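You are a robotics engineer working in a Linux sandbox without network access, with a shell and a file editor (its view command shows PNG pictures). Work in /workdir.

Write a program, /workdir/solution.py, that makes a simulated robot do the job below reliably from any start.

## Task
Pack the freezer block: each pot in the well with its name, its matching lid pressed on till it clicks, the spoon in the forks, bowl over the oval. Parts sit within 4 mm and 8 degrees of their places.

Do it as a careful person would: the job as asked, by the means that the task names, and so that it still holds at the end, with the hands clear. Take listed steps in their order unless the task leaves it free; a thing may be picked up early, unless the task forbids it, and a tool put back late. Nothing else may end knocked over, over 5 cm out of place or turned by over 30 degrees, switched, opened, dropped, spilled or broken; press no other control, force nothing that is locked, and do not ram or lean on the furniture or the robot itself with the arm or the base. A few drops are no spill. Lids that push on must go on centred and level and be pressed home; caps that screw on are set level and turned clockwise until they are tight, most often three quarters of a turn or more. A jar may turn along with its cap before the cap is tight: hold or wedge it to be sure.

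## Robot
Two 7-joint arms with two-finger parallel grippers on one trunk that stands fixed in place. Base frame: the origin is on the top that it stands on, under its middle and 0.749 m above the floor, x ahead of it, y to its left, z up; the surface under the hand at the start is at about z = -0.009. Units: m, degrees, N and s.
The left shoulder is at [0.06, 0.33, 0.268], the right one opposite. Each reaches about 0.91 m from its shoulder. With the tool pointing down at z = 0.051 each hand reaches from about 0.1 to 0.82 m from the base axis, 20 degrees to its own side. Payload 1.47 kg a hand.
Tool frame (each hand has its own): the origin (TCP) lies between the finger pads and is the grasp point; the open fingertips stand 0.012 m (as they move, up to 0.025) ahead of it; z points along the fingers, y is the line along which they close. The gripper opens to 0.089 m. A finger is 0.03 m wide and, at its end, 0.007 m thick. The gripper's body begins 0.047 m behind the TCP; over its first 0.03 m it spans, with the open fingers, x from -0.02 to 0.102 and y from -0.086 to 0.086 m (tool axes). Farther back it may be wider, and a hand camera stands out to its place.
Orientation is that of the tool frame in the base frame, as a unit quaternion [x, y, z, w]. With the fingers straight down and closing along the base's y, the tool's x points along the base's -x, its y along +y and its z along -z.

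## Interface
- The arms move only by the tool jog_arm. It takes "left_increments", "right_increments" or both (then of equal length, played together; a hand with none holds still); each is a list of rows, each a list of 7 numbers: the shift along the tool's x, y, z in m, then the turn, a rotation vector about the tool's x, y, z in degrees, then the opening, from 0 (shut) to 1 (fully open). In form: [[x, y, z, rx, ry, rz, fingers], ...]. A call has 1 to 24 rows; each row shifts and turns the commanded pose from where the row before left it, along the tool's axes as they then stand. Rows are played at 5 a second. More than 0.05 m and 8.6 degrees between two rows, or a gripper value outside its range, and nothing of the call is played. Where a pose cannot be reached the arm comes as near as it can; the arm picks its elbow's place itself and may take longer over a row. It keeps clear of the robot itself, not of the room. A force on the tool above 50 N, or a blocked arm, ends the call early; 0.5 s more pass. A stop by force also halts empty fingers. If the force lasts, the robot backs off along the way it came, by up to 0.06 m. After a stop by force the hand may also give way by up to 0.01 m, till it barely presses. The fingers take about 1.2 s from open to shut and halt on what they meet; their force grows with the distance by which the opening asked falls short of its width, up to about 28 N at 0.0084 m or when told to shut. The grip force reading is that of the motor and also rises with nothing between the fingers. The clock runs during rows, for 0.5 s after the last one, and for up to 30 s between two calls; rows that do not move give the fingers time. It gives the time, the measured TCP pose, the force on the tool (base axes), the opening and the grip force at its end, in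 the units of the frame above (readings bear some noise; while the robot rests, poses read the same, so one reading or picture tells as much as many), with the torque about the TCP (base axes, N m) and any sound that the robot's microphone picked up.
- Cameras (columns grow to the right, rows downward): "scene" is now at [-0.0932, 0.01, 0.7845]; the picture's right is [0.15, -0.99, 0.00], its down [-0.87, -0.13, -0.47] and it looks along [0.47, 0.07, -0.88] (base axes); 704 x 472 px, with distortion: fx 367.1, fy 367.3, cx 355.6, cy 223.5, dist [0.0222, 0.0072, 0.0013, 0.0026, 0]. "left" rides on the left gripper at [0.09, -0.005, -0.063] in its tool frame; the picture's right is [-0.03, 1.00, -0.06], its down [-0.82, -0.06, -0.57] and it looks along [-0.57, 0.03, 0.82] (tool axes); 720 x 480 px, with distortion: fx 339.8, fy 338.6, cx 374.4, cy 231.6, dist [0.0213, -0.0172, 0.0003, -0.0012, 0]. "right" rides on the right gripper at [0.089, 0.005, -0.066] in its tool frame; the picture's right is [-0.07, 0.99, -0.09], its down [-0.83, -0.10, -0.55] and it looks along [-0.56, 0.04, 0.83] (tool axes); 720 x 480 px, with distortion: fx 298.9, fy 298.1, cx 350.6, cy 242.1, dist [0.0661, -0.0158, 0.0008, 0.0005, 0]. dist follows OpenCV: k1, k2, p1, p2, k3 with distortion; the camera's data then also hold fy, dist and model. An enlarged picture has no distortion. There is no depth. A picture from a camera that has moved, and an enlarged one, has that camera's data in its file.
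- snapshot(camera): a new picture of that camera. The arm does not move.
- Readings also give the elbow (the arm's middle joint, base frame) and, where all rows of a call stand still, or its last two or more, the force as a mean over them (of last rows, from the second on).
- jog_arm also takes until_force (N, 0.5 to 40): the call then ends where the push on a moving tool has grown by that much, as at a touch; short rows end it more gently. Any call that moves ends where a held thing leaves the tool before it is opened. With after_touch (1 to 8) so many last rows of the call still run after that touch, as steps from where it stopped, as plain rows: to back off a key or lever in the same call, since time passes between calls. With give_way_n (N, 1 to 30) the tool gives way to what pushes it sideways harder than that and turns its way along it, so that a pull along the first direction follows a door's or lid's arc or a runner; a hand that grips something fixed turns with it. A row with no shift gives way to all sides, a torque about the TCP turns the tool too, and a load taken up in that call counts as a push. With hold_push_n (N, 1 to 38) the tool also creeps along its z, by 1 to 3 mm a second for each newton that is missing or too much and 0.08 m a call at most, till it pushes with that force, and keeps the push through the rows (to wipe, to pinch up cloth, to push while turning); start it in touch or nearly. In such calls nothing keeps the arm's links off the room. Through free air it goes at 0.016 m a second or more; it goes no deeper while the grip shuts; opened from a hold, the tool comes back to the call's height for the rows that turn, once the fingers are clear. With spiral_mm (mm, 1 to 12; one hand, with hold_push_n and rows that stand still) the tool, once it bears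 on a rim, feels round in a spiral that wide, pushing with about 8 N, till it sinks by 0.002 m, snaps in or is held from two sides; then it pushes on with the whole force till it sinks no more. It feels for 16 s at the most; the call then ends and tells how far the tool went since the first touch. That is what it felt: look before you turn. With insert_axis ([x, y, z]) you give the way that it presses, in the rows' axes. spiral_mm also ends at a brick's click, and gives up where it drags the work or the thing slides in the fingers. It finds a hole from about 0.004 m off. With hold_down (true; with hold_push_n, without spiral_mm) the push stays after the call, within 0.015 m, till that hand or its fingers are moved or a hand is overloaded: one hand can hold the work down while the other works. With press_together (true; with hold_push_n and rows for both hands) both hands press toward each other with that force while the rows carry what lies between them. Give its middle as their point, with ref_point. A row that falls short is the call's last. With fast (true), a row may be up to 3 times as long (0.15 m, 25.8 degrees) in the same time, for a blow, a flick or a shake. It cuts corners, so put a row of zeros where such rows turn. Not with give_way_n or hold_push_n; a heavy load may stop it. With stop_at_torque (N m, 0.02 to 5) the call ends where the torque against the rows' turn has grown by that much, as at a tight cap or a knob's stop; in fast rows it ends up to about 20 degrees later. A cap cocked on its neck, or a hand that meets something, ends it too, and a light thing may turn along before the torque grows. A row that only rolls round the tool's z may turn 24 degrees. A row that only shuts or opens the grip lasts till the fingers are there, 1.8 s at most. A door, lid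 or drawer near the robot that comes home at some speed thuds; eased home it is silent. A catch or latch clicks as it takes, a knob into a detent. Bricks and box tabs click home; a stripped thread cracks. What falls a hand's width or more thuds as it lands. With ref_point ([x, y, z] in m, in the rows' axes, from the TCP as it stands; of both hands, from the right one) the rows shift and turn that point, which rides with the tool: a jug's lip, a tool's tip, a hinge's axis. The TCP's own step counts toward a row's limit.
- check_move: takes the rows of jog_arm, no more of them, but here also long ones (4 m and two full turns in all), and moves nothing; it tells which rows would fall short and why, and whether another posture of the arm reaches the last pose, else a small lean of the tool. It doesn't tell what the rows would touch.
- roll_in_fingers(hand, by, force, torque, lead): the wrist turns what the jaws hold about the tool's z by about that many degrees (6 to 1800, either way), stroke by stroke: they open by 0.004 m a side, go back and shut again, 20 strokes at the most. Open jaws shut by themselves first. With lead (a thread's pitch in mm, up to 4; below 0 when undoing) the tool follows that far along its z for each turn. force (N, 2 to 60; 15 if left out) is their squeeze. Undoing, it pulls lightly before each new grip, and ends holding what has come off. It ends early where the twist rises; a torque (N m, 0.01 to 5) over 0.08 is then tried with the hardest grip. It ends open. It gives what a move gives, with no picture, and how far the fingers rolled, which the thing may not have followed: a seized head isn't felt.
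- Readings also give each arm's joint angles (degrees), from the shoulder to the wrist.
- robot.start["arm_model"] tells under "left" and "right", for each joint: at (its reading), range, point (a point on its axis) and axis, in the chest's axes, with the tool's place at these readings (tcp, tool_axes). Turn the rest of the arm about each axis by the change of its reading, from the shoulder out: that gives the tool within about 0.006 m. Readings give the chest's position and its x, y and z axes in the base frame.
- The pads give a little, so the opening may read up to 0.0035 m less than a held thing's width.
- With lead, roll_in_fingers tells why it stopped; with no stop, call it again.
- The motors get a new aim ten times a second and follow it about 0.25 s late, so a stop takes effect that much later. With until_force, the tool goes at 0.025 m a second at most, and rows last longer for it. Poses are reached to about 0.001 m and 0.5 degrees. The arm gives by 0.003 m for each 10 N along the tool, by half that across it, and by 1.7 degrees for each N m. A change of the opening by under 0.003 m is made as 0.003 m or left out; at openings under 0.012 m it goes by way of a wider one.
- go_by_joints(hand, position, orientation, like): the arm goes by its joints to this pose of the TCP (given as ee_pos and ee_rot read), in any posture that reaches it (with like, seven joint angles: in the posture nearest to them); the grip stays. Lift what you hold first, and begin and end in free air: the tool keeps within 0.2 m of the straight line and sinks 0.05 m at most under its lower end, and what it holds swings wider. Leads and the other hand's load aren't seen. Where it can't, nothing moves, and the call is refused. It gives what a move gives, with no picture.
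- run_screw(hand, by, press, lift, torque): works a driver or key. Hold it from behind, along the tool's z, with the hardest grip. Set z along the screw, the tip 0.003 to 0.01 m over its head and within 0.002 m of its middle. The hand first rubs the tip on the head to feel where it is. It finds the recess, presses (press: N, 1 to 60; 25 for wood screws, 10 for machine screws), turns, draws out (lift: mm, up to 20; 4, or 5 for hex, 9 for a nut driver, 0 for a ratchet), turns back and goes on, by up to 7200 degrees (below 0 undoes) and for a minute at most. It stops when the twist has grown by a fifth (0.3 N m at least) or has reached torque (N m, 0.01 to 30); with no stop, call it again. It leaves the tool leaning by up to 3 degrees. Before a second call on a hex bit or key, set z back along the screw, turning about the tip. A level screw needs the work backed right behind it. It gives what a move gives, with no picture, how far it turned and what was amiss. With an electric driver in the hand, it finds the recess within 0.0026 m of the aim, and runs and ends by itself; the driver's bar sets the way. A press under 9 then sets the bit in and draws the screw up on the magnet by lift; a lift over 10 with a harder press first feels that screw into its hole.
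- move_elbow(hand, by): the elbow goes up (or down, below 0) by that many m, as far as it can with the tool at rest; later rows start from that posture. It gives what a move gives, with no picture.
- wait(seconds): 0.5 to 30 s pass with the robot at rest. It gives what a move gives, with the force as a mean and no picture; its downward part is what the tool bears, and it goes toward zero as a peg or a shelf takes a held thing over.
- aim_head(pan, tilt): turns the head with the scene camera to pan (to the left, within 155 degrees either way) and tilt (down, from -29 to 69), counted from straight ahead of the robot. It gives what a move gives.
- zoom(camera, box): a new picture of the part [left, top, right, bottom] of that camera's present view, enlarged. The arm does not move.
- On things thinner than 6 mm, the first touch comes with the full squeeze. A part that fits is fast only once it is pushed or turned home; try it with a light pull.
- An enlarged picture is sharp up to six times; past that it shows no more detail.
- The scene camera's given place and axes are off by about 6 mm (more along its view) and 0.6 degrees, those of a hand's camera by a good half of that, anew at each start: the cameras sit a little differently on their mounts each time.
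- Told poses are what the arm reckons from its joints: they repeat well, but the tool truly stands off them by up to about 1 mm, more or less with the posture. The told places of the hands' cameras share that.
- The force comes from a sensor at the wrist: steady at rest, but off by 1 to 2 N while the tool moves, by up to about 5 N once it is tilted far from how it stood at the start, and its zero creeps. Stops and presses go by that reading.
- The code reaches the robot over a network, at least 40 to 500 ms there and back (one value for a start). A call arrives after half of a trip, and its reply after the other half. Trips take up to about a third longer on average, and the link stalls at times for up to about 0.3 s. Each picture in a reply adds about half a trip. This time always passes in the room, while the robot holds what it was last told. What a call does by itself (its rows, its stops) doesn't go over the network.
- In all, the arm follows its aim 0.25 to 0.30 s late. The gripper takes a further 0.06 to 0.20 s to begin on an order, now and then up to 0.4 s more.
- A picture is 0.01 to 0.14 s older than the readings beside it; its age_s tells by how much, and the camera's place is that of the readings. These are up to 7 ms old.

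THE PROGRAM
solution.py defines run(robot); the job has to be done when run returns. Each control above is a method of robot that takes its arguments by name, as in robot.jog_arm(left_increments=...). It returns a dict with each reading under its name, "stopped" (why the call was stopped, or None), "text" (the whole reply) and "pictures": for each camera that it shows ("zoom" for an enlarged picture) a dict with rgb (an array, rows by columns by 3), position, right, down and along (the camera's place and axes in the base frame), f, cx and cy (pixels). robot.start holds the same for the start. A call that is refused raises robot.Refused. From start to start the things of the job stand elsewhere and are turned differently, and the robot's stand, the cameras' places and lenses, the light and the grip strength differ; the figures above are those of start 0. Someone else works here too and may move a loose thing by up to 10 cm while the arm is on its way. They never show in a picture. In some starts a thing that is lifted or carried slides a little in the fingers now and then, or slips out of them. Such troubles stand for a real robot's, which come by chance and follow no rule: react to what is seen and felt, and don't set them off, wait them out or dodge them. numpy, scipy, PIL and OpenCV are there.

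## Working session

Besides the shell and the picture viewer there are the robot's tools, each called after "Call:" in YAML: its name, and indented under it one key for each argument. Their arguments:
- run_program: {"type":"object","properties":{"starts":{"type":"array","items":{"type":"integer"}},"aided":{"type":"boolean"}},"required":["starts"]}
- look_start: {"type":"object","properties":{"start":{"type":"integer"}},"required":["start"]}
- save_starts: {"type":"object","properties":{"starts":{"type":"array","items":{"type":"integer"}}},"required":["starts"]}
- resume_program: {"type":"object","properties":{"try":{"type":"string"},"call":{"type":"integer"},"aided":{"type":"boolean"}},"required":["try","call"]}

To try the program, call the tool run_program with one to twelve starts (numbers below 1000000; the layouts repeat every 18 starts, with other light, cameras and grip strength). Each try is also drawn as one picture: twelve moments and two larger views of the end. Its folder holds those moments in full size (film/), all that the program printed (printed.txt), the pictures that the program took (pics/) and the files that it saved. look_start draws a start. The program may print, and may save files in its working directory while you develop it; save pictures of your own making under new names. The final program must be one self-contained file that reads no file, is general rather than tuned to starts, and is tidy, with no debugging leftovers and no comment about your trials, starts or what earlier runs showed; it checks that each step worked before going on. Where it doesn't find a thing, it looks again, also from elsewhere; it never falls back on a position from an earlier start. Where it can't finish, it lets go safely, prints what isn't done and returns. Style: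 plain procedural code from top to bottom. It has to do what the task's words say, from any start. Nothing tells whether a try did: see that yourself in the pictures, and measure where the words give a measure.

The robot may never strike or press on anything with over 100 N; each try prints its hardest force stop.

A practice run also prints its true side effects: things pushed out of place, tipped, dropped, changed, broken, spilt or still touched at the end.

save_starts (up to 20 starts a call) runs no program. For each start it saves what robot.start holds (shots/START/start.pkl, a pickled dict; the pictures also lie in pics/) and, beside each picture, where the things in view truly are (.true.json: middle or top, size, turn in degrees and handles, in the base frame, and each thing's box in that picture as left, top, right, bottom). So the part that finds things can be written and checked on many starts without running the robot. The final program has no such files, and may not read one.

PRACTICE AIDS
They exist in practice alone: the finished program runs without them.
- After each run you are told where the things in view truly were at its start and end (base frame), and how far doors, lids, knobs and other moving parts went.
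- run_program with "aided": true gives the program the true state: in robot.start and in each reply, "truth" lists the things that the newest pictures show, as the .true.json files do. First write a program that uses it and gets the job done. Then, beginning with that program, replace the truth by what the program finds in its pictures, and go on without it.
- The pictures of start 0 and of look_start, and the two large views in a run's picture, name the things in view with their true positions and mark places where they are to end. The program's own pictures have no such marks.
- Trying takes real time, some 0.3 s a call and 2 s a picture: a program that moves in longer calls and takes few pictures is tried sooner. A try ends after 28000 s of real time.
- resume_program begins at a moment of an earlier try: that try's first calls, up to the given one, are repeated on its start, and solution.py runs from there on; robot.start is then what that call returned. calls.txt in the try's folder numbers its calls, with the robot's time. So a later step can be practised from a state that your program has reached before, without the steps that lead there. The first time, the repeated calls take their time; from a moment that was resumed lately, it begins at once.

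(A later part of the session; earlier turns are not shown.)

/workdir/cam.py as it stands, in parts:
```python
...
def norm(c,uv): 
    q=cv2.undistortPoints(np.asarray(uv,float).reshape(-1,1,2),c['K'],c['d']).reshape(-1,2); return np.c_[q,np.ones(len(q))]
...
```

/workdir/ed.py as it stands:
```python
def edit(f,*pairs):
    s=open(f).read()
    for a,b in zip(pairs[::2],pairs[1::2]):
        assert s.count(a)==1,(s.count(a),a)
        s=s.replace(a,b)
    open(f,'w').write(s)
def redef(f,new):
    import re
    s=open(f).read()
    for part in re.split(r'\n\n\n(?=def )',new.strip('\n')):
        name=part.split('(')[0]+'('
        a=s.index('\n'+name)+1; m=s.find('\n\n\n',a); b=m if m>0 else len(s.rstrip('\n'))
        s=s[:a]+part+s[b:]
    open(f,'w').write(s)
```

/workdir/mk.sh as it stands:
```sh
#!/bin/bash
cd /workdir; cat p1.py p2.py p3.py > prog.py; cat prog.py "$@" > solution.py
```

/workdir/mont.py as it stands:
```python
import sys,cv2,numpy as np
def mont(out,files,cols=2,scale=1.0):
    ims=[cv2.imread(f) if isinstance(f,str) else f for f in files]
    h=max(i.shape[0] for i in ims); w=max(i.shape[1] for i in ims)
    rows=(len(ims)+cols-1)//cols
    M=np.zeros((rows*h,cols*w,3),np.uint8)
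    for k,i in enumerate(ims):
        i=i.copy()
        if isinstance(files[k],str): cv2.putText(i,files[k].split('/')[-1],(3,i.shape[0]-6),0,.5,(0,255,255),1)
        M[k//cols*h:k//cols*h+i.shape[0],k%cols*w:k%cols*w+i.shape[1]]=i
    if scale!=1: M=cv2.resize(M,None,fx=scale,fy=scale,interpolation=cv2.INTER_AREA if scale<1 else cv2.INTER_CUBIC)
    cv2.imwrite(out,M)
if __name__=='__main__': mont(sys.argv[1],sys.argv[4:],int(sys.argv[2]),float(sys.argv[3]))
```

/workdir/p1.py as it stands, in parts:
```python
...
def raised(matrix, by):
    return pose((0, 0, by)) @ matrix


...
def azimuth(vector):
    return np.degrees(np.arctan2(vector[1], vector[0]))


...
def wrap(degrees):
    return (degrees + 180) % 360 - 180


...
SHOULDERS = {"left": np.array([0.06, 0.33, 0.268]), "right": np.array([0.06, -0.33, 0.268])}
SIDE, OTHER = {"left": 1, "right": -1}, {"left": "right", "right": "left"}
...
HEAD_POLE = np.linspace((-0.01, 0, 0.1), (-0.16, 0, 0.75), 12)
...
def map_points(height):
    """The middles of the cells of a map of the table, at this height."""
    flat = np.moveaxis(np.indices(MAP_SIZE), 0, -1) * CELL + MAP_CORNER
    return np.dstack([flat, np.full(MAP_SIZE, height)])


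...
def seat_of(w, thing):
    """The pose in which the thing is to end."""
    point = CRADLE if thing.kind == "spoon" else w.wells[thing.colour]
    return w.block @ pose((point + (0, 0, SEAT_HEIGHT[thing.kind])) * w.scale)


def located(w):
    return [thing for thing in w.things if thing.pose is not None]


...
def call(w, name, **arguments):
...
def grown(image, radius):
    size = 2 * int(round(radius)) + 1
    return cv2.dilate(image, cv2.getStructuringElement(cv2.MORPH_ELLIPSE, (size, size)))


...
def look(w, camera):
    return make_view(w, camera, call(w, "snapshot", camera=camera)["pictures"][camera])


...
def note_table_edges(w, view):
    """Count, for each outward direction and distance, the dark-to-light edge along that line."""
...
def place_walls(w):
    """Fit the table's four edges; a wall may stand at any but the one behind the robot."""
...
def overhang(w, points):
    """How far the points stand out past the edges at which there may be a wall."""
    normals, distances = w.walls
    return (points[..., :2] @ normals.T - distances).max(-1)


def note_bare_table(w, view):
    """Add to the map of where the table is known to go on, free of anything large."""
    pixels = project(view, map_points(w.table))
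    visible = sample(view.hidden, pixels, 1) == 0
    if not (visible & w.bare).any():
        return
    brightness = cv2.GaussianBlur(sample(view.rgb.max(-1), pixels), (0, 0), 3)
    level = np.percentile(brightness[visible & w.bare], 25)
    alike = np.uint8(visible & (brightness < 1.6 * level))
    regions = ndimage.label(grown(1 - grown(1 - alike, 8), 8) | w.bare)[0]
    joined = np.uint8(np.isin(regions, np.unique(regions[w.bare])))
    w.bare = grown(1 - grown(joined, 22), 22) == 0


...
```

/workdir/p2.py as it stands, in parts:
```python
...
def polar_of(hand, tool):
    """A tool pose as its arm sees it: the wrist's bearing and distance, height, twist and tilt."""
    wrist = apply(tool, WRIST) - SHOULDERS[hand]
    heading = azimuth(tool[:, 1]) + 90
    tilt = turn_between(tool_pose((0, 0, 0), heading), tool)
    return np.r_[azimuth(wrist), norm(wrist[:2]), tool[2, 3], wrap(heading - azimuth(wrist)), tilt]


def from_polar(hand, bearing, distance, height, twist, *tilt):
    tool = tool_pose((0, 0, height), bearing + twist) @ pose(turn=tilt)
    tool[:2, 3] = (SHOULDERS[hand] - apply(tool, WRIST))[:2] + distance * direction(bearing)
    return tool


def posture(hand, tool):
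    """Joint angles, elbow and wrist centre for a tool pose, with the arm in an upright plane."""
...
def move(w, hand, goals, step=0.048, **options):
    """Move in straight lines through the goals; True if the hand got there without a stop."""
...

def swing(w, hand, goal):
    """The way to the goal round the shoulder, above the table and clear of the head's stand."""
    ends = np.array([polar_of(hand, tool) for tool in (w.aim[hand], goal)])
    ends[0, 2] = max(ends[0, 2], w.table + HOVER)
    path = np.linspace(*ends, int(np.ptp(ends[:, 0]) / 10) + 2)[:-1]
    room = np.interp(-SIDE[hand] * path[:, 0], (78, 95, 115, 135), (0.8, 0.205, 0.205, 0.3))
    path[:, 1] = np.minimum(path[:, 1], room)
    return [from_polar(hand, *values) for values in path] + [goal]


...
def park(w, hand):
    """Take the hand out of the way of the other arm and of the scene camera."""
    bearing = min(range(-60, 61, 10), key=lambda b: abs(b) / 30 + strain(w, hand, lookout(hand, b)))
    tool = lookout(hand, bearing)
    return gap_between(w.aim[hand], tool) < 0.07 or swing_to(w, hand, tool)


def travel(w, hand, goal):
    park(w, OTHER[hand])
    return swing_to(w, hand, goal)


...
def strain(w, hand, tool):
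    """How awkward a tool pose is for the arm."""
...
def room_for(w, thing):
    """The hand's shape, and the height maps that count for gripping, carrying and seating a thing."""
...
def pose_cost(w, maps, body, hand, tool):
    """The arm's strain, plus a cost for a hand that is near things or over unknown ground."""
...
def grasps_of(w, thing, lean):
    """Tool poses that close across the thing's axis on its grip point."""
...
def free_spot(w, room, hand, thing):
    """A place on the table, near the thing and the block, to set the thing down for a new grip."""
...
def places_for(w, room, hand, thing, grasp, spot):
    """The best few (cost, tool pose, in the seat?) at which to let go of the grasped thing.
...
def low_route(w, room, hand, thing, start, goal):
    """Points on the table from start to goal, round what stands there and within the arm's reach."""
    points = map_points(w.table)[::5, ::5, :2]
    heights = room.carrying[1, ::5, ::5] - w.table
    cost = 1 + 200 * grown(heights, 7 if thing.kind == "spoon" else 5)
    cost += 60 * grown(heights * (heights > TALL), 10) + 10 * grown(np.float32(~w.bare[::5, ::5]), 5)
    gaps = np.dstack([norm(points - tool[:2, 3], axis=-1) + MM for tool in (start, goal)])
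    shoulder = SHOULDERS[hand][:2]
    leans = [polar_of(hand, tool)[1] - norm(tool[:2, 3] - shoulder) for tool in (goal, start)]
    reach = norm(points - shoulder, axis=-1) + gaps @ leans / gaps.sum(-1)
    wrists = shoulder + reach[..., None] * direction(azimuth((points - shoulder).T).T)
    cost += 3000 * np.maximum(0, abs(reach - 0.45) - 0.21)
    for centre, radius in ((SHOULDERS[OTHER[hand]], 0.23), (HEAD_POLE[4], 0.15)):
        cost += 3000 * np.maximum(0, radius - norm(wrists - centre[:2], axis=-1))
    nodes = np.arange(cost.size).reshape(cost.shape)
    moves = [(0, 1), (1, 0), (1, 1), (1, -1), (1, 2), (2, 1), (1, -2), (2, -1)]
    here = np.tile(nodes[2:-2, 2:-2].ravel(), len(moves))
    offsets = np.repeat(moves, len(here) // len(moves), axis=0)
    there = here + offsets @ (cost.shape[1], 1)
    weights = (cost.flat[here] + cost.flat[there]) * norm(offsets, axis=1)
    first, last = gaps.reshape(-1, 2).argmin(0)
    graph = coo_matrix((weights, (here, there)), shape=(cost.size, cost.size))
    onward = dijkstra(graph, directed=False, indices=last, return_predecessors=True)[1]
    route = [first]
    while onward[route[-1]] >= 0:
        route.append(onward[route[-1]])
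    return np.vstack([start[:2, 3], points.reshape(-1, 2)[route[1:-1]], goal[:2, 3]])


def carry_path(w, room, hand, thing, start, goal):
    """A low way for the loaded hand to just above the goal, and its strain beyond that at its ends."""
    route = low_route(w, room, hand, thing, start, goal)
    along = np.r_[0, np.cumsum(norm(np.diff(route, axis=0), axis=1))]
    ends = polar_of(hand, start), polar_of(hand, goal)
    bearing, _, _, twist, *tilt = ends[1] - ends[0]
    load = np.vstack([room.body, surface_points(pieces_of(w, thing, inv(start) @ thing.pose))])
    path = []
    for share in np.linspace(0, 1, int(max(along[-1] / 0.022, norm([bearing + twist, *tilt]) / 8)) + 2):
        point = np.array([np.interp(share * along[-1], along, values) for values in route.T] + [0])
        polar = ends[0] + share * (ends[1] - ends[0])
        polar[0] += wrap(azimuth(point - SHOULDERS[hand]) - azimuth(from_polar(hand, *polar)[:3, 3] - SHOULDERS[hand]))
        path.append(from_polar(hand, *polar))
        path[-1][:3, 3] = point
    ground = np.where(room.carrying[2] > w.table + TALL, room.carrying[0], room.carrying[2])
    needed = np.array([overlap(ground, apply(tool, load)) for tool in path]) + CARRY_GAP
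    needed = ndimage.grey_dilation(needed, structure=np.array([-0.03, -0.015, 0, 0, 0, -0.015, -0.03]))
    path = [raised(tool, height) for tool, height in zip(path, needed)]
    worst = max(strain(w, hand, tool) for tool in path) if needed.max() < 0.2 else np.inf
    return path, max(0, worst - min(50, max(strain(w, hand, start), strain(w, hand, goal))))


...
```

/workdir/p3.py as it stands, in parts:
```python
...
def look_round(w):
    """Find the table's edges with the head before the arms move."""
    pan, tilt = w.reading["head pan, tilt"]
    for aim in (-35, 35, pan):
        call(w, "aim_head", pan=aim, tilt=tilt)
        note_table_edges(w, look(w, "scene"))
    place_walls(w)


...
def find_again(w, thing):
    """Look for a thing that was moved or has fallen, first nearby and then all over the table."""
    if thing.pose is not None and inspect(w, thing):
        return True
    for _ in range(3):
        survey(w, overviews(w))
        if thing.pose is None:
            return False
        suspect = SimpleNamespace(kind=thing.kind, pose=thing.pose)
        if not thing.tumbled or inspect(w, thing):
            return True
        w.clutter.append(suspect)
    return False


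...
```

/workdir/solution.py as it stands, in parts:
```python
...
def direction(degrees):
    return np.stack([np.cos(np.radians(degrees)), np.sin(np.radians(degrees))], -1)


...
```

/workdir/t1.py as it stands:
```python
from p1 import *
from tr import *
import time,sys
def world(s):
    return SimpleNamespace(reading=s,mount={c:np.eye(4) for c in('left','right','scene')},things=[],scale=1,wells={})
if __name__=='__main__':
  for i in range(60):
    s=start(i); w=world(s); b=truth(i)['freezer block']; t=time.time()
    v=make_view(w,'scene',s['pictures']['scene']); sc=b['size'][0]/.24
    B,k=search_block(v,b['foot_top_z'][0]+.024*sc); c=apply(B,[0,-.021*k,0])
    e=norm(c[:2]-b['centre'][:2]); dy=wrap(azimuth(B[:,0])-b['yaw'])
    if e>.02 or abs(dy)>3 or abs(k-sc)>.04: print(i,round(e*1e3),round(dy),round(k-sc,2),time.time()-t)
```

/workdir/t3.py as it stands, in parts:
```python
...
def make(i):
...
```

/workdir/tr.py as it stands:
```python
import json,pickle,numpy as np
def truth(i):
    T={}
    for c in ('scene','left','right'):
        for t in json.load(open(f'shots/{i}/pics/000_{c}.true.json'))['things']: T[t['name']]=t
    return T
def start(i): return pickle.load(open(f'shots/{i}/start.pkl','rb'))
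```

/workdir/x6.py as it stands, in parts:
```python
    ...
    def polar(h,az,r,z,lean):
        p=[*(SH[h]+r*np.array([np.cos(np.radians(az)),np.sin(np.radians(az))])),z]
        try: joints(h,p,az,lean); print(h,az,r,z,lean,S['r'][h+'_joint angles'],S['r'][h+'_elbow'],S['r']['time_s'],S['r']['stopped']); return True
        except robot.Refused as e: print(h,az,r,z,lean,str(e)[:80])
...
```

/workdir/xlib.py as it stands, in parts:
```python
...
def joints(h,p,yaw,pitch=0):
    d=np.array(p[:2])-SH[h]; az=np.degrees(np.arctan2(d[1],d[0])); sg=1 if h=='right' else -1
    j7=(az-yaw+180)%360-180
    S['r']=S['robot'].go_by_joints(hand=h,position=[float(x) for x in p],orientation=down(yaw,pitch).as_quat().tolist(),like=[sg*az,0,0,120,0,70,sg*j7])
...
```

View /workdir/v/a.png

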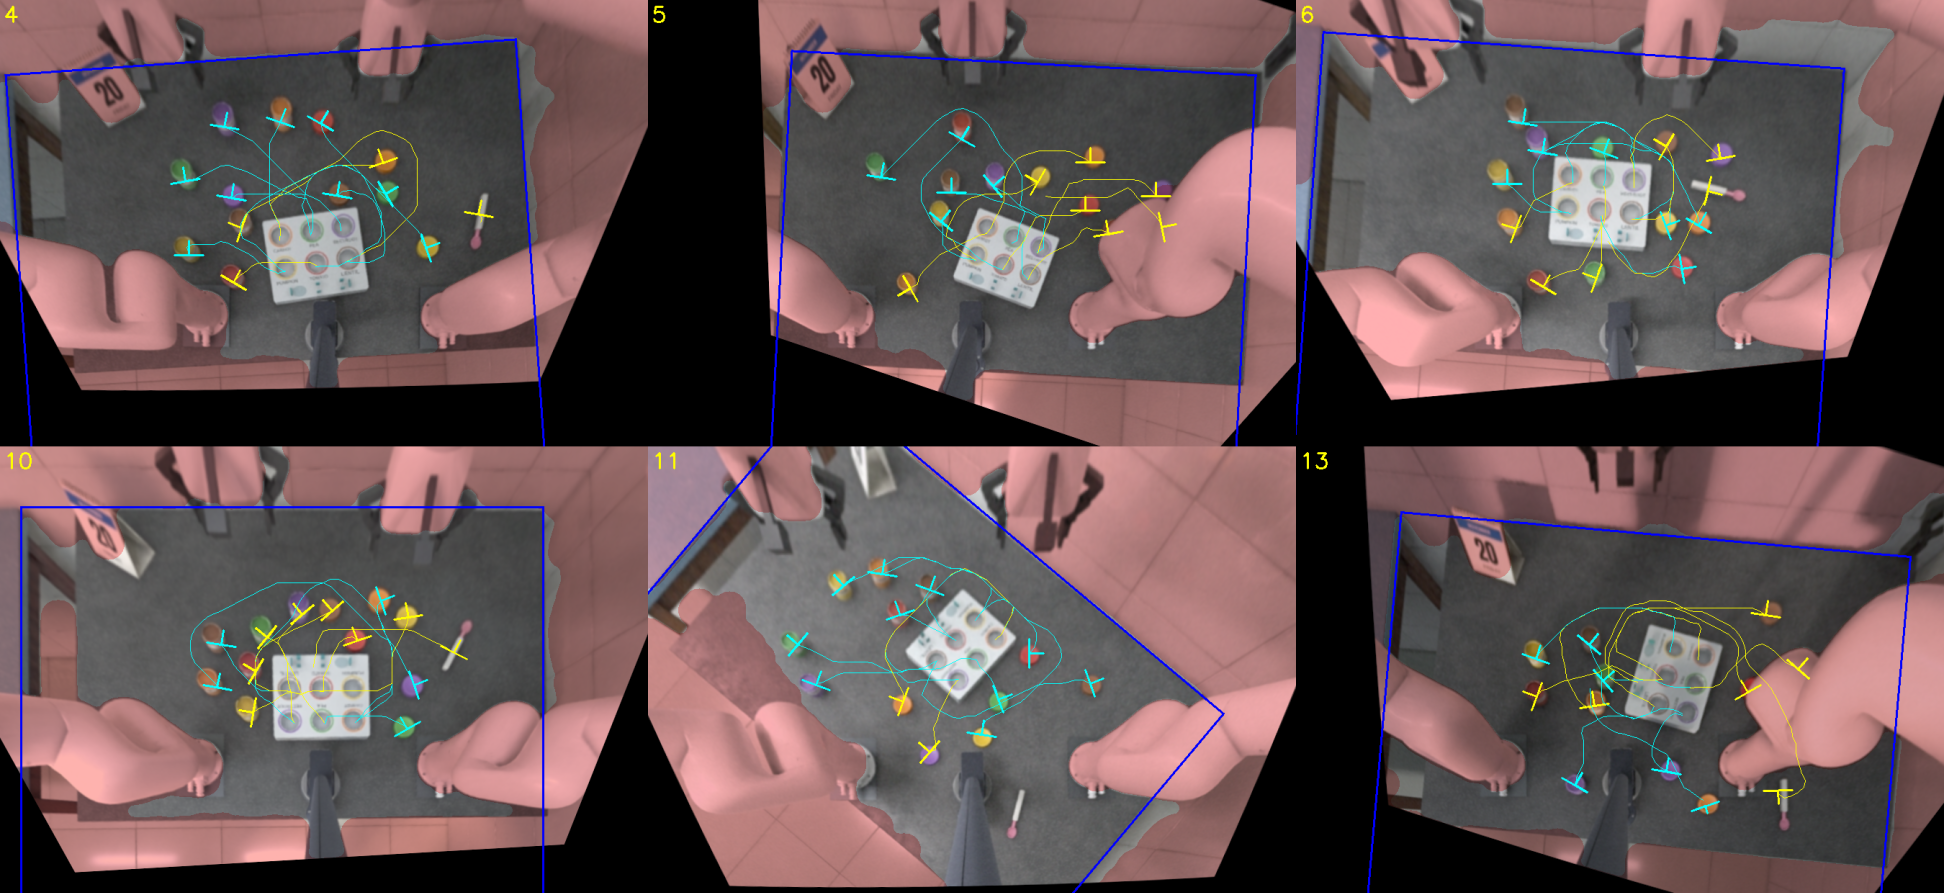

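```bash
cd /workdir && python - <<'EOF'
from ed import *
edit('p2.py','''        polar[0] += wrap(azimuth(point - SHOULDERS[hand]) - azimuth(from_polar(hand, *polar)[:3, 3] - SHOULDERS[hand]))
        path.append(from_polar(hand, *polar))
        path[-1][:3, 3] = point
''','''        for _ in range(3):
            tool = from_polar(hand, *polar)
            tool[:3, 3] = point
            polar[:2] = polar_of(hand, tool)[:2]
        path.append(kept_clear(hand, tool) if 0 < share < 1 else tool)
''','''def swing(w, hand, goal):''','''def kept_clear(hand, tool):
    """The pose drawn in or out until the wrist passes between the arm's foot and the head's pole."""
    bearing, distance, *rest = polar_of(hand, tool)
    aside = abs(bearing - azimuth(HEAD_POLE[3] - SHOULDERS[hand]))
    return from_polar(hand, bearing, np.clip(distance, 0.222, 0.228 + (aside / 45) ** 3), *rest)


def swing(w, hand, goal):''','''    room = np.interp(-SIDE[hand] * path[:, 0], (78, 95, 115, 135), (0.8, 0.205, 0.205, 0.3))
    path[:, 1] = np.minimum(path[:, 1], room)
    return [from_polar(hand, *values) for values in path] + [goal]''','''    return [kept_clear(hand, from_polar(hand, *values)) for values in path] + [goal]''',
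'''    cost += 3000 * np.maximum(0, abs(reach - 0.45) - 0.21)
    for centre, radius in ((SHOULDERS[OTHER[hand]], 0.23), (HEAD_POLE[4], 0.15)):
        cost += 3000 * np.maximum(0, radius - norm(wrists - centre[:2], axis=-1))
''','''    cost += 5e4 * np.maximum(0, abs(reach - 0.45) - 0.2) ** 2
    for centre, radius in ((SHOULDERS[OTHER[hand]], 0.24), (HEAD_POLE[3], 0.145)):
        cost += 5e4 * np.maximum(0, radius - norm(wrists - centre[:2], axis=-1)) ** 2
''','''            note_bare_table(w, view)
''','''            note_bare_table(w, view)
''')
edit('p1.py','''    w.bare = grown(1 - grown(joined, 22), 22) == 0''','''    w.bare = (grown(1 - grown(joined, 22), 22) == 0) & (overhang(w, map_points(0)) < 0)''')
edit('p3.py','''    """Find the table's edges with the head before the arms move."""
    pan, tilt = w.reading["head pan, tilt"]
    for aim in (-35, 35, pan):
        call(w, "aim_head", pan=aim, tilt=tilt)
        note_table_edges(w, look(w, "scene"))
    place_walls(w)
''','''    """Find the table's edges before the arms move, and once more with the arms raised."""
    for _ in range(2):
        for camera in w.mount:
            note_table_edges(w, look(w, camera))
        place_walls(w)
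        for hand in SHOULDERS:
            park(w, hand)
''')
EOF
./mk.sh; python t3.py v/a.png 11 13 8 > v/o1 & python t3.py v/b.png 17 9 0; wait; cat v/o1
```

```text
Traceback (most recent call last):
  File "/workdir/t3.py", line 22, in <module>
    w,v=make(i); im=sample(v.rgb,project(v,map_points(w.table))); im=np.clip(255*(im/255)**.7,0,255); im[~w.bare]*=(1,.7,.7); im[abs(overhang(w,map_points(0)))<.003]=(0,0,255); im=np.ascontiguousarray(im.astype(np.uint8)[...,::-1])
        ~~~~^^^
  File "/workdir/t3.py", line 18, in make
    v=make_view(w,'scene',s['pictures']['scene']); note_bare_table(w,v); w.edge_counts=np.zeros((360,120)); [note_table_edges(w,make_view(w,c,s['pictures'][c])) for c in w.mount]; place_walls(w); return w,v
                                                   ~~~~~~~~~~~~~~~^^^^^
  File "/workdir/prog.py", line 614, in note_bare_table
    w.bare = (grown(1 - grown(joined, 22), 22) == 0) & (overhang(w, map_points(0)) < 0)
                                                        ~~~~~~~~^^^^^^^^^^^^^^^^^^
  File "/workdir/prog.py", line 599, in overhang
    normals, distances = w.walls
                         ^^^^^^^
AttributeError: 'types.SimpleNamespace' object has no attribute 'walls'. Did you mean: 'wells'?
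Traceback (most recent call last):
  File "/workdir/t3.py", line 22, in <module>
    w,v=make(i); im=sample(v.rgb,project(v,map_points(w.table))); im=np.clip(255*(im/255)**.7,0,255); im[~w.bare]*=(1,.7,.7); im[abs(overhang(w,map_points(0)))<.003]=(0,0,255); im=np.ascontiguousarray(im.astype(np.uint8)[...,::-1])
        ~~~~^^^
  File "/workdir/t3.py", line 18, in make
    v=make_view(w,'scene',s['pictures']['scene']); note_bare_table(w,v); w.edge_counts=np.zeros((360,120)); [note_table_edges(w,make_view(w,c,s['pictures'][c])) for c in w.mount]; place_walls(w); return w,v
                                                   ~~~~~~~~~~~~~~~^^^^^
  File "/workdir/prog.py", line 614, in note_bare_table
    w.bare = (grown(1 - grown(joined, 22), 22) == 0) & (overhang(w, map_points(0)) < 0)
                                                        ~~~~~~~~^^^^^^^^^^^^^^^^^^
  File "/workdir/prog.py", line 599, in overhang
    normals, distances = w.walls
                         ^^^^^^^
AttributeError: 'types.SimpleNamespace' object has no attribute 'walls'. Did you mean: 'wells'?
```

```bash
cd /workdir && python - <<'EOF'
from ed import *
edit('t3.py',' note_bare_table(w,v);','','place_walls(w);','place_walls(w); note_bare_table(w,v);')
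EOF
python t3.py v/a.png 11 13 8 > v/o1 & python t3.py v/b.png 17 9 0; wait; cat v/o1
```

```text
17 pL0:0+0+0^39 pR-27:7+5+0^39 pL0:0+0+0^39 pL0:1+0+0^39 pL0:0+0+0^53 pR0:2+0+0^53 lL0:0+0+1^72 lR0:0+0+0^72 lR0:0+0+0^72 lR-10:1+1+0^72 lR0:5+0+0^72 lL-27:4+5+0^72 sR0:1+4+1^53 31 1830
9 pR0:0+0+0^39 pR0:1+0+0^39 pR0:0+0+0^39 pR0:1+0+0^39 pR0:0+0+1^53 pR0:0+1+0^72 lR0:6+0+0^72 lR0:4+1+0^72 lR-20:3+2+0^72 lR0:0+1+0^78 sR0:6+7+0^70 26 1830
0 pL0:0+0+0^38 pR0:0+0+0^38 pL0:0+0+0^38 pL-20:3+2+0^51 pL0:2+0+0^38 pL0:0+0+0^38 lL-10:4+1+0^68 lL0:0+0+0^68 lR0:0+0+0^68 lR-10:3+2+0^68 lR-10:1+1+0^68 lL-10:3+1+0^68 sL0:0+5+0^51 30 1841
11 pL0:0+0+0^36 pL0:0+0+0^36 pL-10:1+1+0^36 pL0:0+0+0^36 pL0:0+0+0^49 pL0:0+1+0^36 lR0:0+1+0^65 lL0:0+0+0^65 lR0:1+1+0^132 lL0:1+1+1^65 lL0:0+1+0^65 lR-10:2+1+0^65 sR-27:2+7+9^102 30 1843
13 pR0:0+0+0^37 pL0:0+0+0^50 pL-10:4+1+0^40 pL0:0+0+0^37 pR0:1+1+0^50 pL0:0+0+0^37 lL60:16+17+0RELAY^30 lR-10:6+1+0^67 lR-10:4+2+0^67 lR-20:4+3+0^67 lR0:0+1+0^71 sR-27:4+6+0^50 31 1843
8 pR-20:3+4+0^53 pL0:0+0+0^39 pL0:6+1+0^39 pL0:0+1+0^39 pL0:0+0+0^39 lL0:0+0+0^39 lL0:0+0+0^71 lL0:0+0+0^71 lL-20:3+3+0^137 lL0:0+1+0^77 lL0:0+0+0^71 sR0:1+4+0^52 27 1841
```

```bash
cd /workdir && cat > q.py <<'EOF'
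from t3 import *
np.set_printoptions(suppress=True,linewidth=200)
for i,k,lean in ((13,6,-27),(13,6,-20)):
    w,v=make(i); L=located(w)
    for t in L[:k]: t.pose=seat_of(w,t)
    t=L[k]; room=room_for(w,t); h='right'
    gs=list(grasps_of(w,t,lean)); pc=[pose_cost(w,room.gripping,room.body,h,g) for g in gs]; g=gs[np.argmin(pc)]
    c,goal,b=places_for(w,room,h,t,g,free_spot(w,room,h,t))[0]
    for p in carry_path(w,room,h,t,g,goal)[0][:14]:
        a=posture(h,p); print(p[:3,3].round(3),polar_of(h,p)[:4].round(3),round(strain(w,h,p),1),a.joints.round(),round(a.span,3),round(norm((a.wrist-SHOULDERS[h])[:2]),3))
EOF
python q.py
```

```text
[-0.049 -0.236  0.048] [135.24    0.255   0.048  -5.24 ] 2.9 [136. -20.   0. 170.   3.  57.   3.] 0.191 0.188
[-0.07  -0.23   0.048] [138.482   0.275   0.048  -5.915] 2.5 [139. -15.   0. 166.   4.  56.   4.] 0.21 0.208
[-0.09 -0.24  0.04] [144.627   0.286   0.04   -6.8  ] 2.5 [145. -11.   0. 164.   4.  54.   4.] 0.22 0.218
[-0.1   -0.259  0.04 ] [151.182   0.285   0.04   -7.752] 2.6 [152. -11.   0. 165.   5.  54.   5.] 0.219 0.217
[-0.109 -0.279  0.04 ] [157.781   0.287   0.04   -8.647] 2.8 [159. -11.   0. 164.   5.  54.   5.] 0.221 0.219
[-0.119 -0.299  0.04 ] [164.26    0.292   0.04   -9.427] inf [165. -10.   0. 163.   6.  54.   6.] 0.226 0.224
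[-0.129 -0.318  0.04 ] [170.478   0.299   0.04  -10.051] inf [171.  -9.   0. 162.   6.  54.   6.] 0.233 0.231
[-0.13 -0.34  0.04] [176.631   0.299   0.04  -10.765] inf [178.  -9.   0. 162.   7.  54.   7.] 0.233 0.232
[-0.13  -0.362  0.04 ] [-177.129    0.301    0.04   -11.381] inf [-176.   -8.    0.  161.    7.   53.    7.] 0.235 0.234
[-0.136 -0.382  0.04 ] [-171.492    0.311    0.04   -11.604] inf [-170.   -6.    0.  159.    7.   54.    7.] 0.245 0.244
[-0.14  -0.403  0.048] [-166.062    0.322    0.048  -11.716] inf [-165.   -6.    0.  157.    7.   56.    7.] 0.256 0.254
[-0.14  -0.425  0.048] [-160.53     0.33     0.048  -11.777] 2.7 [-160.   -5.    0.  156.    7.   56.    7.] 0.265 0.262
[-0.14  -0.447  0.048] [-155.313    0.34     0.048  -11.657] 2.5 [-154.   -3.    0.  154.    7.   56.    7.] 0.275 0.273
[-0.14  -0.469  0.048] [-150.462    0.352    0.048  -11.378] 2.4 [-150.   -1.    0.  151.    7.   56.    7.] 0.287 0.285
[-0.049 -0.236  0.048] [135.878   0.228   0.048  -5.878] 3.7 [136. -29.   0. 176.   3.  53.   4.] 0.161 0.156
[-0.07  -0.23   0.048] [139.305   0.248   0.048  -6.156] 2.9 [140. -23.   0. 172.   3.  51.   4.] 0.18 0.176
[-0.09 -0.24  0.04] [145.749   0.258   0.04   -6.587] 2.7 [146. -19.   0. 170.   3.  48.   5.] 0.189 0.187
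[-0.1   -0.259  0.04 ] [152.66    0.258   0.04   -7.07 ] 2.9 [153. -19.   0. 170.   4.  48.   5.] 0.189 0.187
[-0.109 -0.279  0.04 ] [159.587   0.26    0.04   -7.498] 3.0 [160. -18.   0. 170.   4.  48.   5.] 0.191 0.189
[-0.119 -0.298  0.04 ] [166.334   0.265   0.04   -7.819] inf [167. -17.   0. 169.   4.  48.   5.] 0.196 0.194
[-0.129 -0.318  0.04 ] [172.746   0.273   0.04   -8.003] inf [174. -15.   0. 168.   4.  48.   6.] 0.203 0.201
[-0.13  -0.339  0.04 ] [179.174   0.273   0.04   -8.262] inf [180. -15.   0. 167.   4.  48.   6.] 0.204 0.202
[-0.13  -0.361  0.04 ] [-174.35     0.276    0.04    -8.434] inf [-174.  -15.    0.  167.    4.   48.    6.] 0.206 0.204
[-0.136 -0.382  0.04 ] [-168.656    0.286    0.04    -8.289] inf [-168.  -13.    0.  165.    4.   47.    6.] 0.216 0.214
[-0.14  -0.403  0.048] [-163.243    0.296    0.048   -8.054] 2.3 [-163.  -12.    0.  163.    4.   49.    6.] 0.228 0.225
[-0.14  -0.424  0.048] [-157.696    0.305    0.048   -7.796] 2.1 [-157.  -11.    0.  161.    4.   49.    5.] 0.236 0.233
[-0.14  -0.446  0.048] [-152.529    0.315    0.048   -7.416] 2.0 [-152.   -9.    0.  159.    4.   49.    5.] 0.246 0.243
[-0.14  -0.468  0.048] [-147.778    0.327    0.048   -6.939] 1.9 [-147.   -7.    0.  157.    3.   50.    5.] 0.258 0.255
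```

```bash
cd /workdir && python - <<'EOF'
from ed import *
edit('p2.py','''    wrists = shoulder + reach[..., None] * direction(azimuth((points - shoulder).T).T)
    cost += 5e4 * np.maximum(0, abs(reach - 0.45) - 0.2) ** 2
''','''    bearings = azimuth((points - shoulder).T).T
    wrists = shoulder + reach[..., None] * direction(bearings)
    cost += 5e4 * (np.maximum(0, abs(reach - 0.45) - 0.2) ** 2 + (abs(bearings) > 160))
''')
EOF
./mk.sh dev.py; python t3.py v/a.png 13
```

```text
13 pR0:0+0+0^37 pL0:0+0+0^50 pL-10:4+1+0^40 pL0:0+0+0^37 pR0:1+1+0^50 pL0:0+0+0^37 lR-20:4+2+0^67 lR-10:6+1+0^67 lR-10:4+2+0^67 lR-20:4+3+0^67 lR0:0+1+0^71 sR-27:4+6+0^50 25 1843
```

Call:
run_program:
  starts: [0,13,11]
  aided: true

```text
start 0: the program ran to its end; ended at 2114 s after 1101 calls; force stops 0; side effects: none; picture: runs/016_start0/film.png
truly, at the start (base frame, m): freezer block middle [0.314, 0.151, 0.01], turned -89.0 degrees; carrot pot middle [0.552, 0.25, 0.014], turned -111.0 degrees; pea pot middle [0.47, 0.12, 0.014], turned -115.0 degrees; beetroot pot middle [0.423, 0.397, 0.014], turned 172.0 degrees; pumpkin pot middle [0.085, 0.18, 0.014], turned 24.0 degrees; tomato pot middle [0.284, 0.523, 0.014], turned 6.0 degrees; lentil pot middle [0.606, 0.313, 0.014], turned 15.0 degrees; weaning spoon middle [0.262, -0.243, -0.002], turned 0.0 degrees; orange pot lid middle [0.112, 0.005, -0.003], turned -178.0 degrees; green pot lid middle [0.381, -0.1, -0.003], turned -21.0 degrees; purple pot lid middle [0.492, -0.196, -0.003], turned -132.0 degrees; yellow pot lid middle [0.25, -0.329, -0.003], turned -137.0 degrees; red pot lid middle [0.327, -0.356, -0.003], turned -17.0 degrees; brown pot lid middle [0.118, -0.186, -0.003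], turned 172.0 degrees
truly, at the end (base frame, m): freezer block middle [0.303, 0.141, 0.01], turned -93.0 degrees; carrot pot middle [0.37, 0.22, 0.022], turned -140.0 degrees; pea pot middle [0.366, 0.137, 0.022], turned -100.0 degrees; beetroot pot middle [0.363, 0.058, 0.022], turned 110.0 degrees; pumpkin pot middle [0.287, 0.224, 0.022], turned 51.0 degrees; tomato pot middle [0.282, 0.141, 0.022], turned -47.0 degrees; lentil pot middle [0.28, 0.061, 0.022], turned 9.0 degrees; weaning spoon middle [0.218, 0.146, 0.022], turned -92.0 degrees; orange pot lid middle [0.37, 0.22, 0.046], turned -122.0 degrees; green pot lid middle [0.366, 0.137, 0.046], turned -20.0 degrees; purple pot lid middle [0.363, 0.058, 0.046], turned -105.0 degrees; yellow pot lid middle [0.287, 0.224, 0.047], turned -66.0 degrees; red pot lid middle [0.283, 0.141, 0.047], turned -76.0 degrees; brown pot lid middle [0.279, 0.064, 0.052], turned 100.0 degrees
The freezer block is packed.
calls 1098 cpu 180

start 13: the program ran to its end; ended at 1553 s after 1068 calls; force stops 0; side effects: none; picture: runs/016_start13/film.png
truly, at the start (base frame, m): freezer block middle [0.286, -0.137, 0.015], turned 164.0 degrees; carrot pot middle [0.218, 0.07, 0.02], turned -5.0 degrees; pea pot middle [0.288, 0.046, 0.02], turned -77.0 degrees; beetroot pot middle [-0.002, 0.124, 0.02], turned -166.0 degrees; pumpkin pot middle [0.349, 0.233, 0.02], turned -22.0 degrees; tomato pot middle [0.244, 0.23, 0.02], turned 33.0 degrees; lentil pot middle [0.388, 0.085, 0.02], turned -133.0 degrees; weaning spoon middle [-0.053, -0.441, 0.004], turned 1.0 degrees; orange pot lid middle [-0.051, -0.234, 0.003], turned -76.0 degrees; green pot lid middle [0.324, -0.499, 0.003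], turned 34.0 degrees; purple pot lid middle [0.04, -0.131, 0.003], turned 31.0 degrees; red pot lid middle [0.264, -0.352, 0.003], turned -146.0 degrees; brown pot lid middle [0.47, -0.406, 0.003], turned 14.0 degrees
truly, at the end (base frame, m): freezer block middle [0.284, -0.136, 0.015], turned 163.0 degrees; carrot pot middle [0.342, -0.216, 0.028], turned -49.0 degrees; pea pot middle [0.267, -0.194, 0.028], turned -87.0 degrees; beetroot pot middle [0.192, -0.171, 0.028], turned -169.0 degrees; pumpkin pot middle [0.366, -0.139, 0.028], turned -103.0 degrees; tomato pot middle [0.291, -0.116, 0.028], turned 6.0 degrees; lentil pot middle [0.215, -0.094, 0.028], turned -163.0 degrees; weaning spoon middle [-0.053, -0.441, 0.004], turned 1.0 degrees; orange pot lid middle [0.342, -0.216, 0.051], turned 164.0 degrees; green pot lid middle [0.267, -0.194, 0.051], turned 91.0 degrees; purple pot lid middle [0.192, -0.171, 0.051], turned 14.0 degrees; yellow pot lid middle [0.366, -0.139, 0.051], turned -146.0 degrees; red pot lid middle [0.29, -0.116, 0.052], turned -57.0 degrees; brown pot lid middle [0.215, -0.094, 0.051], turned 57.0 degrees
Not done: spoon
calls 1068 cpu 213

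start 11: the program ran to its end; ended at 990 s after 635 calls; force stops 0; side effects: none; picture: runs/016_start11/film.png
truly, at the start (base frame, m): freezer block middle [0.387, 0.029, 0.015], turned 137.0 degrees; carrot pot middle [0.584, 0.248, 0.019], turned 177.0 degrees; pea pot middle [0.389, 0.482, 0.019], turned 129.0 degrees; beetroot pot middle [0.277, 0.432, 0.019], turned -48.0 degrees; pumpkin pot middle [0.551, 0.356, 0.019], turned 160.0 degrees; tomato pot middle [0.471, 0.198, 0.019], turned -38.0 degrees; lentil pot middle [0.54, 0.116, 0.019], turned 111.0 degrees; weaning spoon middle [-0.072, -0.12, 0.004], turned -15.0 degrees; orange pot lid middle [0.23, 0.19, 0.003], turned 33.0 degrees; green pot lid middle [0.237, -0.074, 0.003], turned 170.0 degrees; purple pot lid middle [0.09, 0.116, 0.003], turned -29.0 degrees; yellow pot lid middle [0.138, -0.028, 0.003], turned 90.0 degrees; red pot lid middle [0.365, -0.16, 0.003], turned 122.0 degrees; brown pot lid middle [0.281, -0.329, 0.003], turned -59.0 degrees
truly, at the end (base frame, m): freezer block middle [0.385, 0.031, 0.015], turned 137.0 degrees; carrot pot middle [0.402, -0.064, 0.027], turned 137.0 degrees; pea pot middle [0.346, -0.013, 0.027], turned 50.0 degrees; beetroot pot middle [0.289, 0.041, 0.027], turned -119.0 degrees; pumpkin pot middle [0.456, -0.007, 0.027], turned 164.0 degrees; tomato pot middle [0.399, 0.044, 0.027], turned -59.0 degrees; lentil pot middle [0.343, 0.098, 0.027], turned 95.0 degrees; weaning spoon middle [-0.072, -0.12, 0.004], turned -15.0 degrees; orange pot lid middle [0.402, -0.064, 0.051], turned -19.0 degrees; green pot lid middle [0.346, -0.013, 0.049], turned -176.0 degrees; purple pot lid middle [0.289, 0.041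, 0.049], turned -83.0 degrees; yellow pot lid middle [0.456, -0.007, 0.051], turned 109.0 degrees; red pot lid middle [0.399, 0.045, 0.051], turned 140.0 degrees; brown pot lid middle [0.343, 0.098, 0.049], turned -12.0 degrees
Not done: spoon
calls 632 cpu 112
```

```bash
cd /workdir; cat > lg.sh <<'EOF'
#!/bin/bash
# lg.sh run from to : compact log between call numbers
awk -v a=${2:-0} -v b=${3:-99999} '$1>=a && $1<=b' runs/$1/log.txt | sed -E "s/ F\[[^]]*\]//; s/\{'until_force': ([0-9]+)/{uf\1/; s/'give_way_n': 2/gw/; s/, /,/g; s/  +/ /g; s/ J\[[^]]*\]//" | cut -c1-${W:-170}
EOF
chmod +x lg.sh; ./lg.sh 016_start0 | grep -E 'PLAN|PACKED|FAILED|INSPECT|STOP|HEARD|DRIFT|REFUSED|SWING|walls|adjust' | cut -c1-150
```

```text
3 0s walls [ -4. 86. -94.] [0.71 0.92 0.49] clutter 0
36 58s adjust True srrrrrlllll [0.11,0.29,0.13,0.1,0.16,0.2,0.14,0.27,0.18,0.13,0.35] [335.8,151.6,15.0] 1.0147 table -9.4 [-0.009,0.028] {'scene': [-
57 79s PLAN pea pot ('left',[-27.08,0.46,0.04,-2.92,0.0,-0.0,0.0])
84 138s INSPECT True pea pot [371.9,156.1,21.6] tilt 10.5 TUMBLED err [-2.1,1.1,-0.4] truetilt 0 0.14
86 146s PLAN pea pot ('left',[-28.89,0.4,0.05,1.85,-0.0,-10.0,-0.0])
113 203s INSPECT True pea pot [373.5,154.5,21.5] tilt 8.2 TUMBLED err [2.5,1.5,-0.5] truetilt 0 0.1
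116 213s PLAN pea pot ('right',[57.19,0.58,0.05,-27.22,0.0,0.0,0.0])
145 273s INSPECT True pea pot [372.3,151.2,21.5] tilt 9.5 TUMBLED err [1.3,2.2,-0.5] truetilt 0 0.1
148 284s PLAN pea pot ('right',[57.19,0.53,0.05,-2.02,0.0,10.0,-0.0])
164 314s STOP stopped in row 5 (right hand): it sank and bears again,or is held from two sides; the commanded pose is now the measured one
176 336s INSPECT True pea pot [373.6,147.7,21.5] tilt 8.3 TUMBLED err [1.6,1.7,-0.5] truetilt 0 0.08
178 346s PLAN pea pot ('left',[-37.66,0.36,0.05,-94.91,-0.0,-10.0,-0.0])
197 371s PACKED pea pot [371.6,146.1,22.1] tilt 0.0 err [0.6,1.1,0.1] truetilt 0
201 379s PLAN tomato pot ('left',[40.78,0.3,0.04,-20.78,0.0,0.0,0.0])
215 403s STOP stopped in row 5 (left hand): it sank and bears again,or is held from two sides; the commanded pose is now the measured one
229 429s INSPECT True tomato pot [287.0,148.5,21.4] tilt 8.6 TUMBLED err [0.0,1.5,-0.6] truetilt 0 0.07
233 442s PLAN tomato pot ('left',[-41.2,0.34,0.05,-15.85,0.0,-10.0,0.0])
250 466s STOP stopped in row 5 (left hand): it sank and bears again,or is held from two sides; the commanded pose is now the measured one
254 471s PACKED tomato pot [288.0,146.8,22.1] tilt 0.0 err [-0.0,-0.2,0.1] truetilt 0
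257 477s PLAN carrot pot ('left',[-9.18,0.5,0.04,9.18,0.0,0.0,0.0])
268 491s STOP stopped in row 7 (left hand): the held thing left the tool; the commanded pose is now the measured one
277 507s INSPECT True carrot pot [472.6,252.0,14.0] tilt 0.2 TUMBLED err [0.6,-0.0,0.0] truetilt 0 0.05
279 516s PLAN carrot pot ('left',[-10.72,0.42,0.04,-19.28,0.0,-0.0,0.0])
294 543s STOP stopped in row 5 (left hand): it sank and bears again,or is held from two sides; the commanded pose is now the measured one
306 563s INSPECT True carrot pot [372.6,226.0,21.9] tilt 8.1 TUMBLED err [0.6,2.0,-0.1] truetilt 0 0.08
310 575s PLAN carrot pot ('right',[60.89,0.59,0.05,-3.07,0.0,10.0,0.0])
327 607s STOP stopped in row 5 (right hand): it sank and bears again,or is held from two sides; the commanded pose is now the measured one
340 630s INSPECT True carrot pot [372.8,224.0,21.8] tilt 6.1 TUMBLED err [0.8,1.0,-0.2] truetilt 0 0.07
342 640s PLAN carrot pot ('left',[-18.97,0.33,0.05,-41.03,0.0,-0.0,0.0])
360 663s PACKED carrot pot [371.2,222.3,22.1] tilt 0.0 err [0.2,1.3,0.1] truetilt 0
363 670s PLAN beetroot pot ('left',[10.51,0.37,0.04,-0.51,0.0,0.0,0.0])
377 700s STOP stopped in row 5 (left hand): it sank and bears again,or is held from two sides; the commanded pose is now the measured one
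389 720s INSPECT True beetroot pot [361.4,54.9,22.3] tilt 10.8 TUMBLED err [-1.6,-2.1,0.3] truetilt 0 0.14
392 731s PLAN beetroot pot ('right',[52.39,0.54,0.05,4.57,-0.0,-10.0,-0.0])
411 757s PACKED beetroot pot [362.8,56.9,22.1] tilt 0.0 err [0.8,-1.1,0.1] truetilt 0
412 761s REFUSED go_by_joints it found no way there; nothing moved
412 761s SWING FAILED [77.46,0.48,0.17,-107.46,0.0,-20.0,0.0] right [364.0,57.9,155.0] w61.5
412 761s REFUSED go_by_joints it found no way there; nothing moved
412 761s SWING FAILED [78.2,0.46,0.17,61.8,0.0,20.0,0.0] right [364.0,57.9,155.0] w61.5
416 768s PLAN pumpkin pot ('left',[-76.3,0.24,0.04,6.3,-0.0,-20.0,-0.0])
428 790s STOP stopped in row 5 (left hand): it sank and bears again,or is held from two sides; the commanded pose is now the measured one
432 796s PACKED pumpkin pot [286.1,223.5,22.1] tilt 0.0 err [-0.9,1.5,0.1] truetilt 0
435 803s PLAN lentil pot ('left',[-1.75,0.55,0.04,1.75,0.0,0.0,0.0])
447 823s INSPECT True lentil pot [659.2,295.2,14.4] tilt 1.1 TUMBLED err [-0.8,0.2,0.4] truetilt 0 0.05
449 833s PLAN lentil pot ('left',[-3.33,0.6,0.04,-66.67,0.0,0.0,-0.0])
465 862s STOP stopped in row 5 (left hand): it sank and bears again,or is held from two sides; the commanded pose is now the measured one
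478 886s INSPECT True lentil pot [280.0,58.7,21.2] tilt 4.1 TUMBLED err [1.0,-1.3,-0.8] truetilt 0 0.09
478 886s PACKED lentil pot [278.4,60.6,22.1] tilt 0.0 err [-0.6,0.6,0.1] truetilt 0
482 899s PLAN pea lid ('left',[-53.18,0.54,0.02,3.18,0.0,0.0,-0.0])
505 937s HEARD snap
507 940s PACKED pea lid [365.9,138.2,45.6] tilt 0.0 err [-0.1,1.2,-0.4] truetilt 0
511 949s PLAN tomato lid ('right',[-6.07,0.31,0.02,-3.93,0.0,-10.0,0.0])
522 964s STOP stopped in row 11 (right hand): the held thing left the tool; the commanded pose is now the measured one
531 980s INSPECT True tomato lid [399.6,-257.5,-1.5] tilt 175.7 TUMBLED err [0.6,0.5,1.5] truetilt 0 0.02
533 988s PLAN tomato lid ('right',[-14.76,0.47,0.02,134.76,0.0,60.0,0.0])
559 1032s INSPECT True tomato lid [364.0,-138.3,17.0] tilt 90.2 TUMBLED err [1.0,-0.3,-0.0] truetilt 90 0.34
562 1042s PLAN tomato lid ('left',[-36.68,0.67,0.03,-126.54,0.0,70.0,-0.0])
588 1100s HEARD snap
592 1109s PACKED tomato lid [282.6,142.1,45.6] tilt 0.0 err [0.6,1.1,-1.4] truetilt 0
595 1116s PLAN carrot lid ('left',[-73.37,0.34,0.02,73.37,0.0,-10.0,-0.0])
616 1154s HEARD snap
618 1157s PACKED carrot lid [369.5,219.0,45.6] tilt 0.0 err [-0.5,0.0,-0.4] truetilt 0
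622 1165s PLAN beetroot lid ('right',[17.27,0.45,0.02,2.73,0.0,0.0,0.0])
645 1202s HEARD snap
647 1206s PACKED beetroot lid [362.7,56.3,45.6] tilt 0.0 err [-0.3,-1.7,-0.4] truetilt 0
650 1211s PLAN pumpkin lid ('right',[0.17,0.23,0.02,-0.17,0.0,-10.0,-0.0])
673 1254s HEARD snap
682 1273s PLAN pumpkin lid ('right',[67.67,0.6,0.06,-37.67,0.0,0.0,-0.0])
709 1316s PACKED pumpkin lid [287.7,223.4,45.6] tilt 0.0 err [0.7,-0.6,-1.4] truetilt 0
713 1326s REFUSED go_by_joints it found no way there; nothing moved
713 1326s SWING FAILED [-79.5,0.5,0.15,119.5,-0.0,-10.0,-0.0] left [404.8,236.7,488.0] w14.0
715 1329s PLAN lentil lid ('left',[-74.74,0.49,0.02,104.74,-0.0,-20.0,-0.0])
727 1346s STOP stopped in row 13 (left hand): the held thing left the tool; the commanded pose is now the measured one
737 1366s INSPECT True lentil lid [236.7,-30.9,-2.8] tilt 178.8 TUMBLED err [0.7,0.1,0.2] truetilt 0 0.02
742 1380s PLAN lentil lid ('left',[-69.41,0.5,0.02,-20.59,-0.0,-27.0,0.0])
767 1422s INSPECT True lentil lid [280.9,-70.3,-2.6] tilt 178.3 TUMBLED err [-0.1,-0.3,0.4] truetilt 180 0.03
769 1433s PLAN lentil lid ('left',[-39.56,0.57,0.02,-130.44,-0.0,60.0,0.0])
795 1478s INSPECT True lentil lid [246.0,-70.6,-2.0] tilt 176.8 TUMBLED err [1.0,-0.6,1.0] truetilt 180 0.18
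797 1487s PLAN lentil lid ('left',[-56.6,0.52,0.02,36.6,-0.0,-27.0,-0.0])
823 1531s INSPECT True lentil lid [212.1,-94.5,-2.2] tilt 2.4 TUMBLED err [1.1,-0.5,0.8] truetilt 180 0.12
825 1539s PLAN lentil lid ('left',[-70.29,0.45,0.02,0.29,0.0,0.0,-0.0])
855 1602s PLAN lentil lid ('right',[60.75,0.45,0.06,-0.75,0.0,0.0,-0.0])
861 1611s PLAN lentil lid ('left',[-52.06,0.4,0.07,-7.94,0.0,-10.0,0.0])
865 1620s PLAN lentil lid ('right',[59.85,0.45,0.06,-59.85,0.0,0.0,0.0])
907 1734s PLAN lentil lid ('left',[-61.83,0.46,0.02,31.83,0.0,-0.0,0.0])
919 1754s INSPECT True lentil lid [279.0,-78.5,-3.1] tilt 0.4 TUMBLED err [1.0,0.5,-0.1] truetilt 180 0.05
921 1762s PLAN lentil lid ('left',[-61.81,0.46,0.02,-38.19,0.0,0.0,0.0])
948 1806s PLAN lentil lid ('right',[60.77,0.45,0.06,29.23,0.0,0.0,0.0])
953 1817s PLAN lentil lid ('left',[-51.76,0.36,0.06,-78.24,0.0,0.0,0.0])
954 1817s FAILED lentil lid [282.6,61.1,45.6] tilt 0.0 err [3.6,5.1,-6.4] truetilt 180
956 1823s PLAN spoon ('left',[-68.24,0.62,0.02,68.38,0.0,0.0,-0.0])
974 1849s PACKED spoon [217.7,145.3,22.1] tilt 0.0 err [-0.3,-0.7,0.1] truetilt 0 yawerr -0.7
979 1861s PLAN lentil lid ('right',[60.35,0.45,0.06,59.65,0.0,0.0,0.0])
982 1866s PLAN lentil lid ('right',[59.79,0.44,0.06,90.21,0.0,0.0,0.0])
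1009 1926s PLAN lentil lid ('right',[60.66,0.45,0.06,-0.66,0.0,0.0,-0.0])
1037 1984s PLAN lentil lid ('right',[60.67,0.45,0.06,-30.67,0.0,0.0,-0.0])
1064 2040s PLAN lentil lid ('right',[60.68,0.45,0.06,29.32,0.0,0.0,0.0])
1095 2107s PACKED lentil lid [279.4,60.8,45.6] tilt 0.0 err [0.4,-3.2,-6.4] truetilt 180
```

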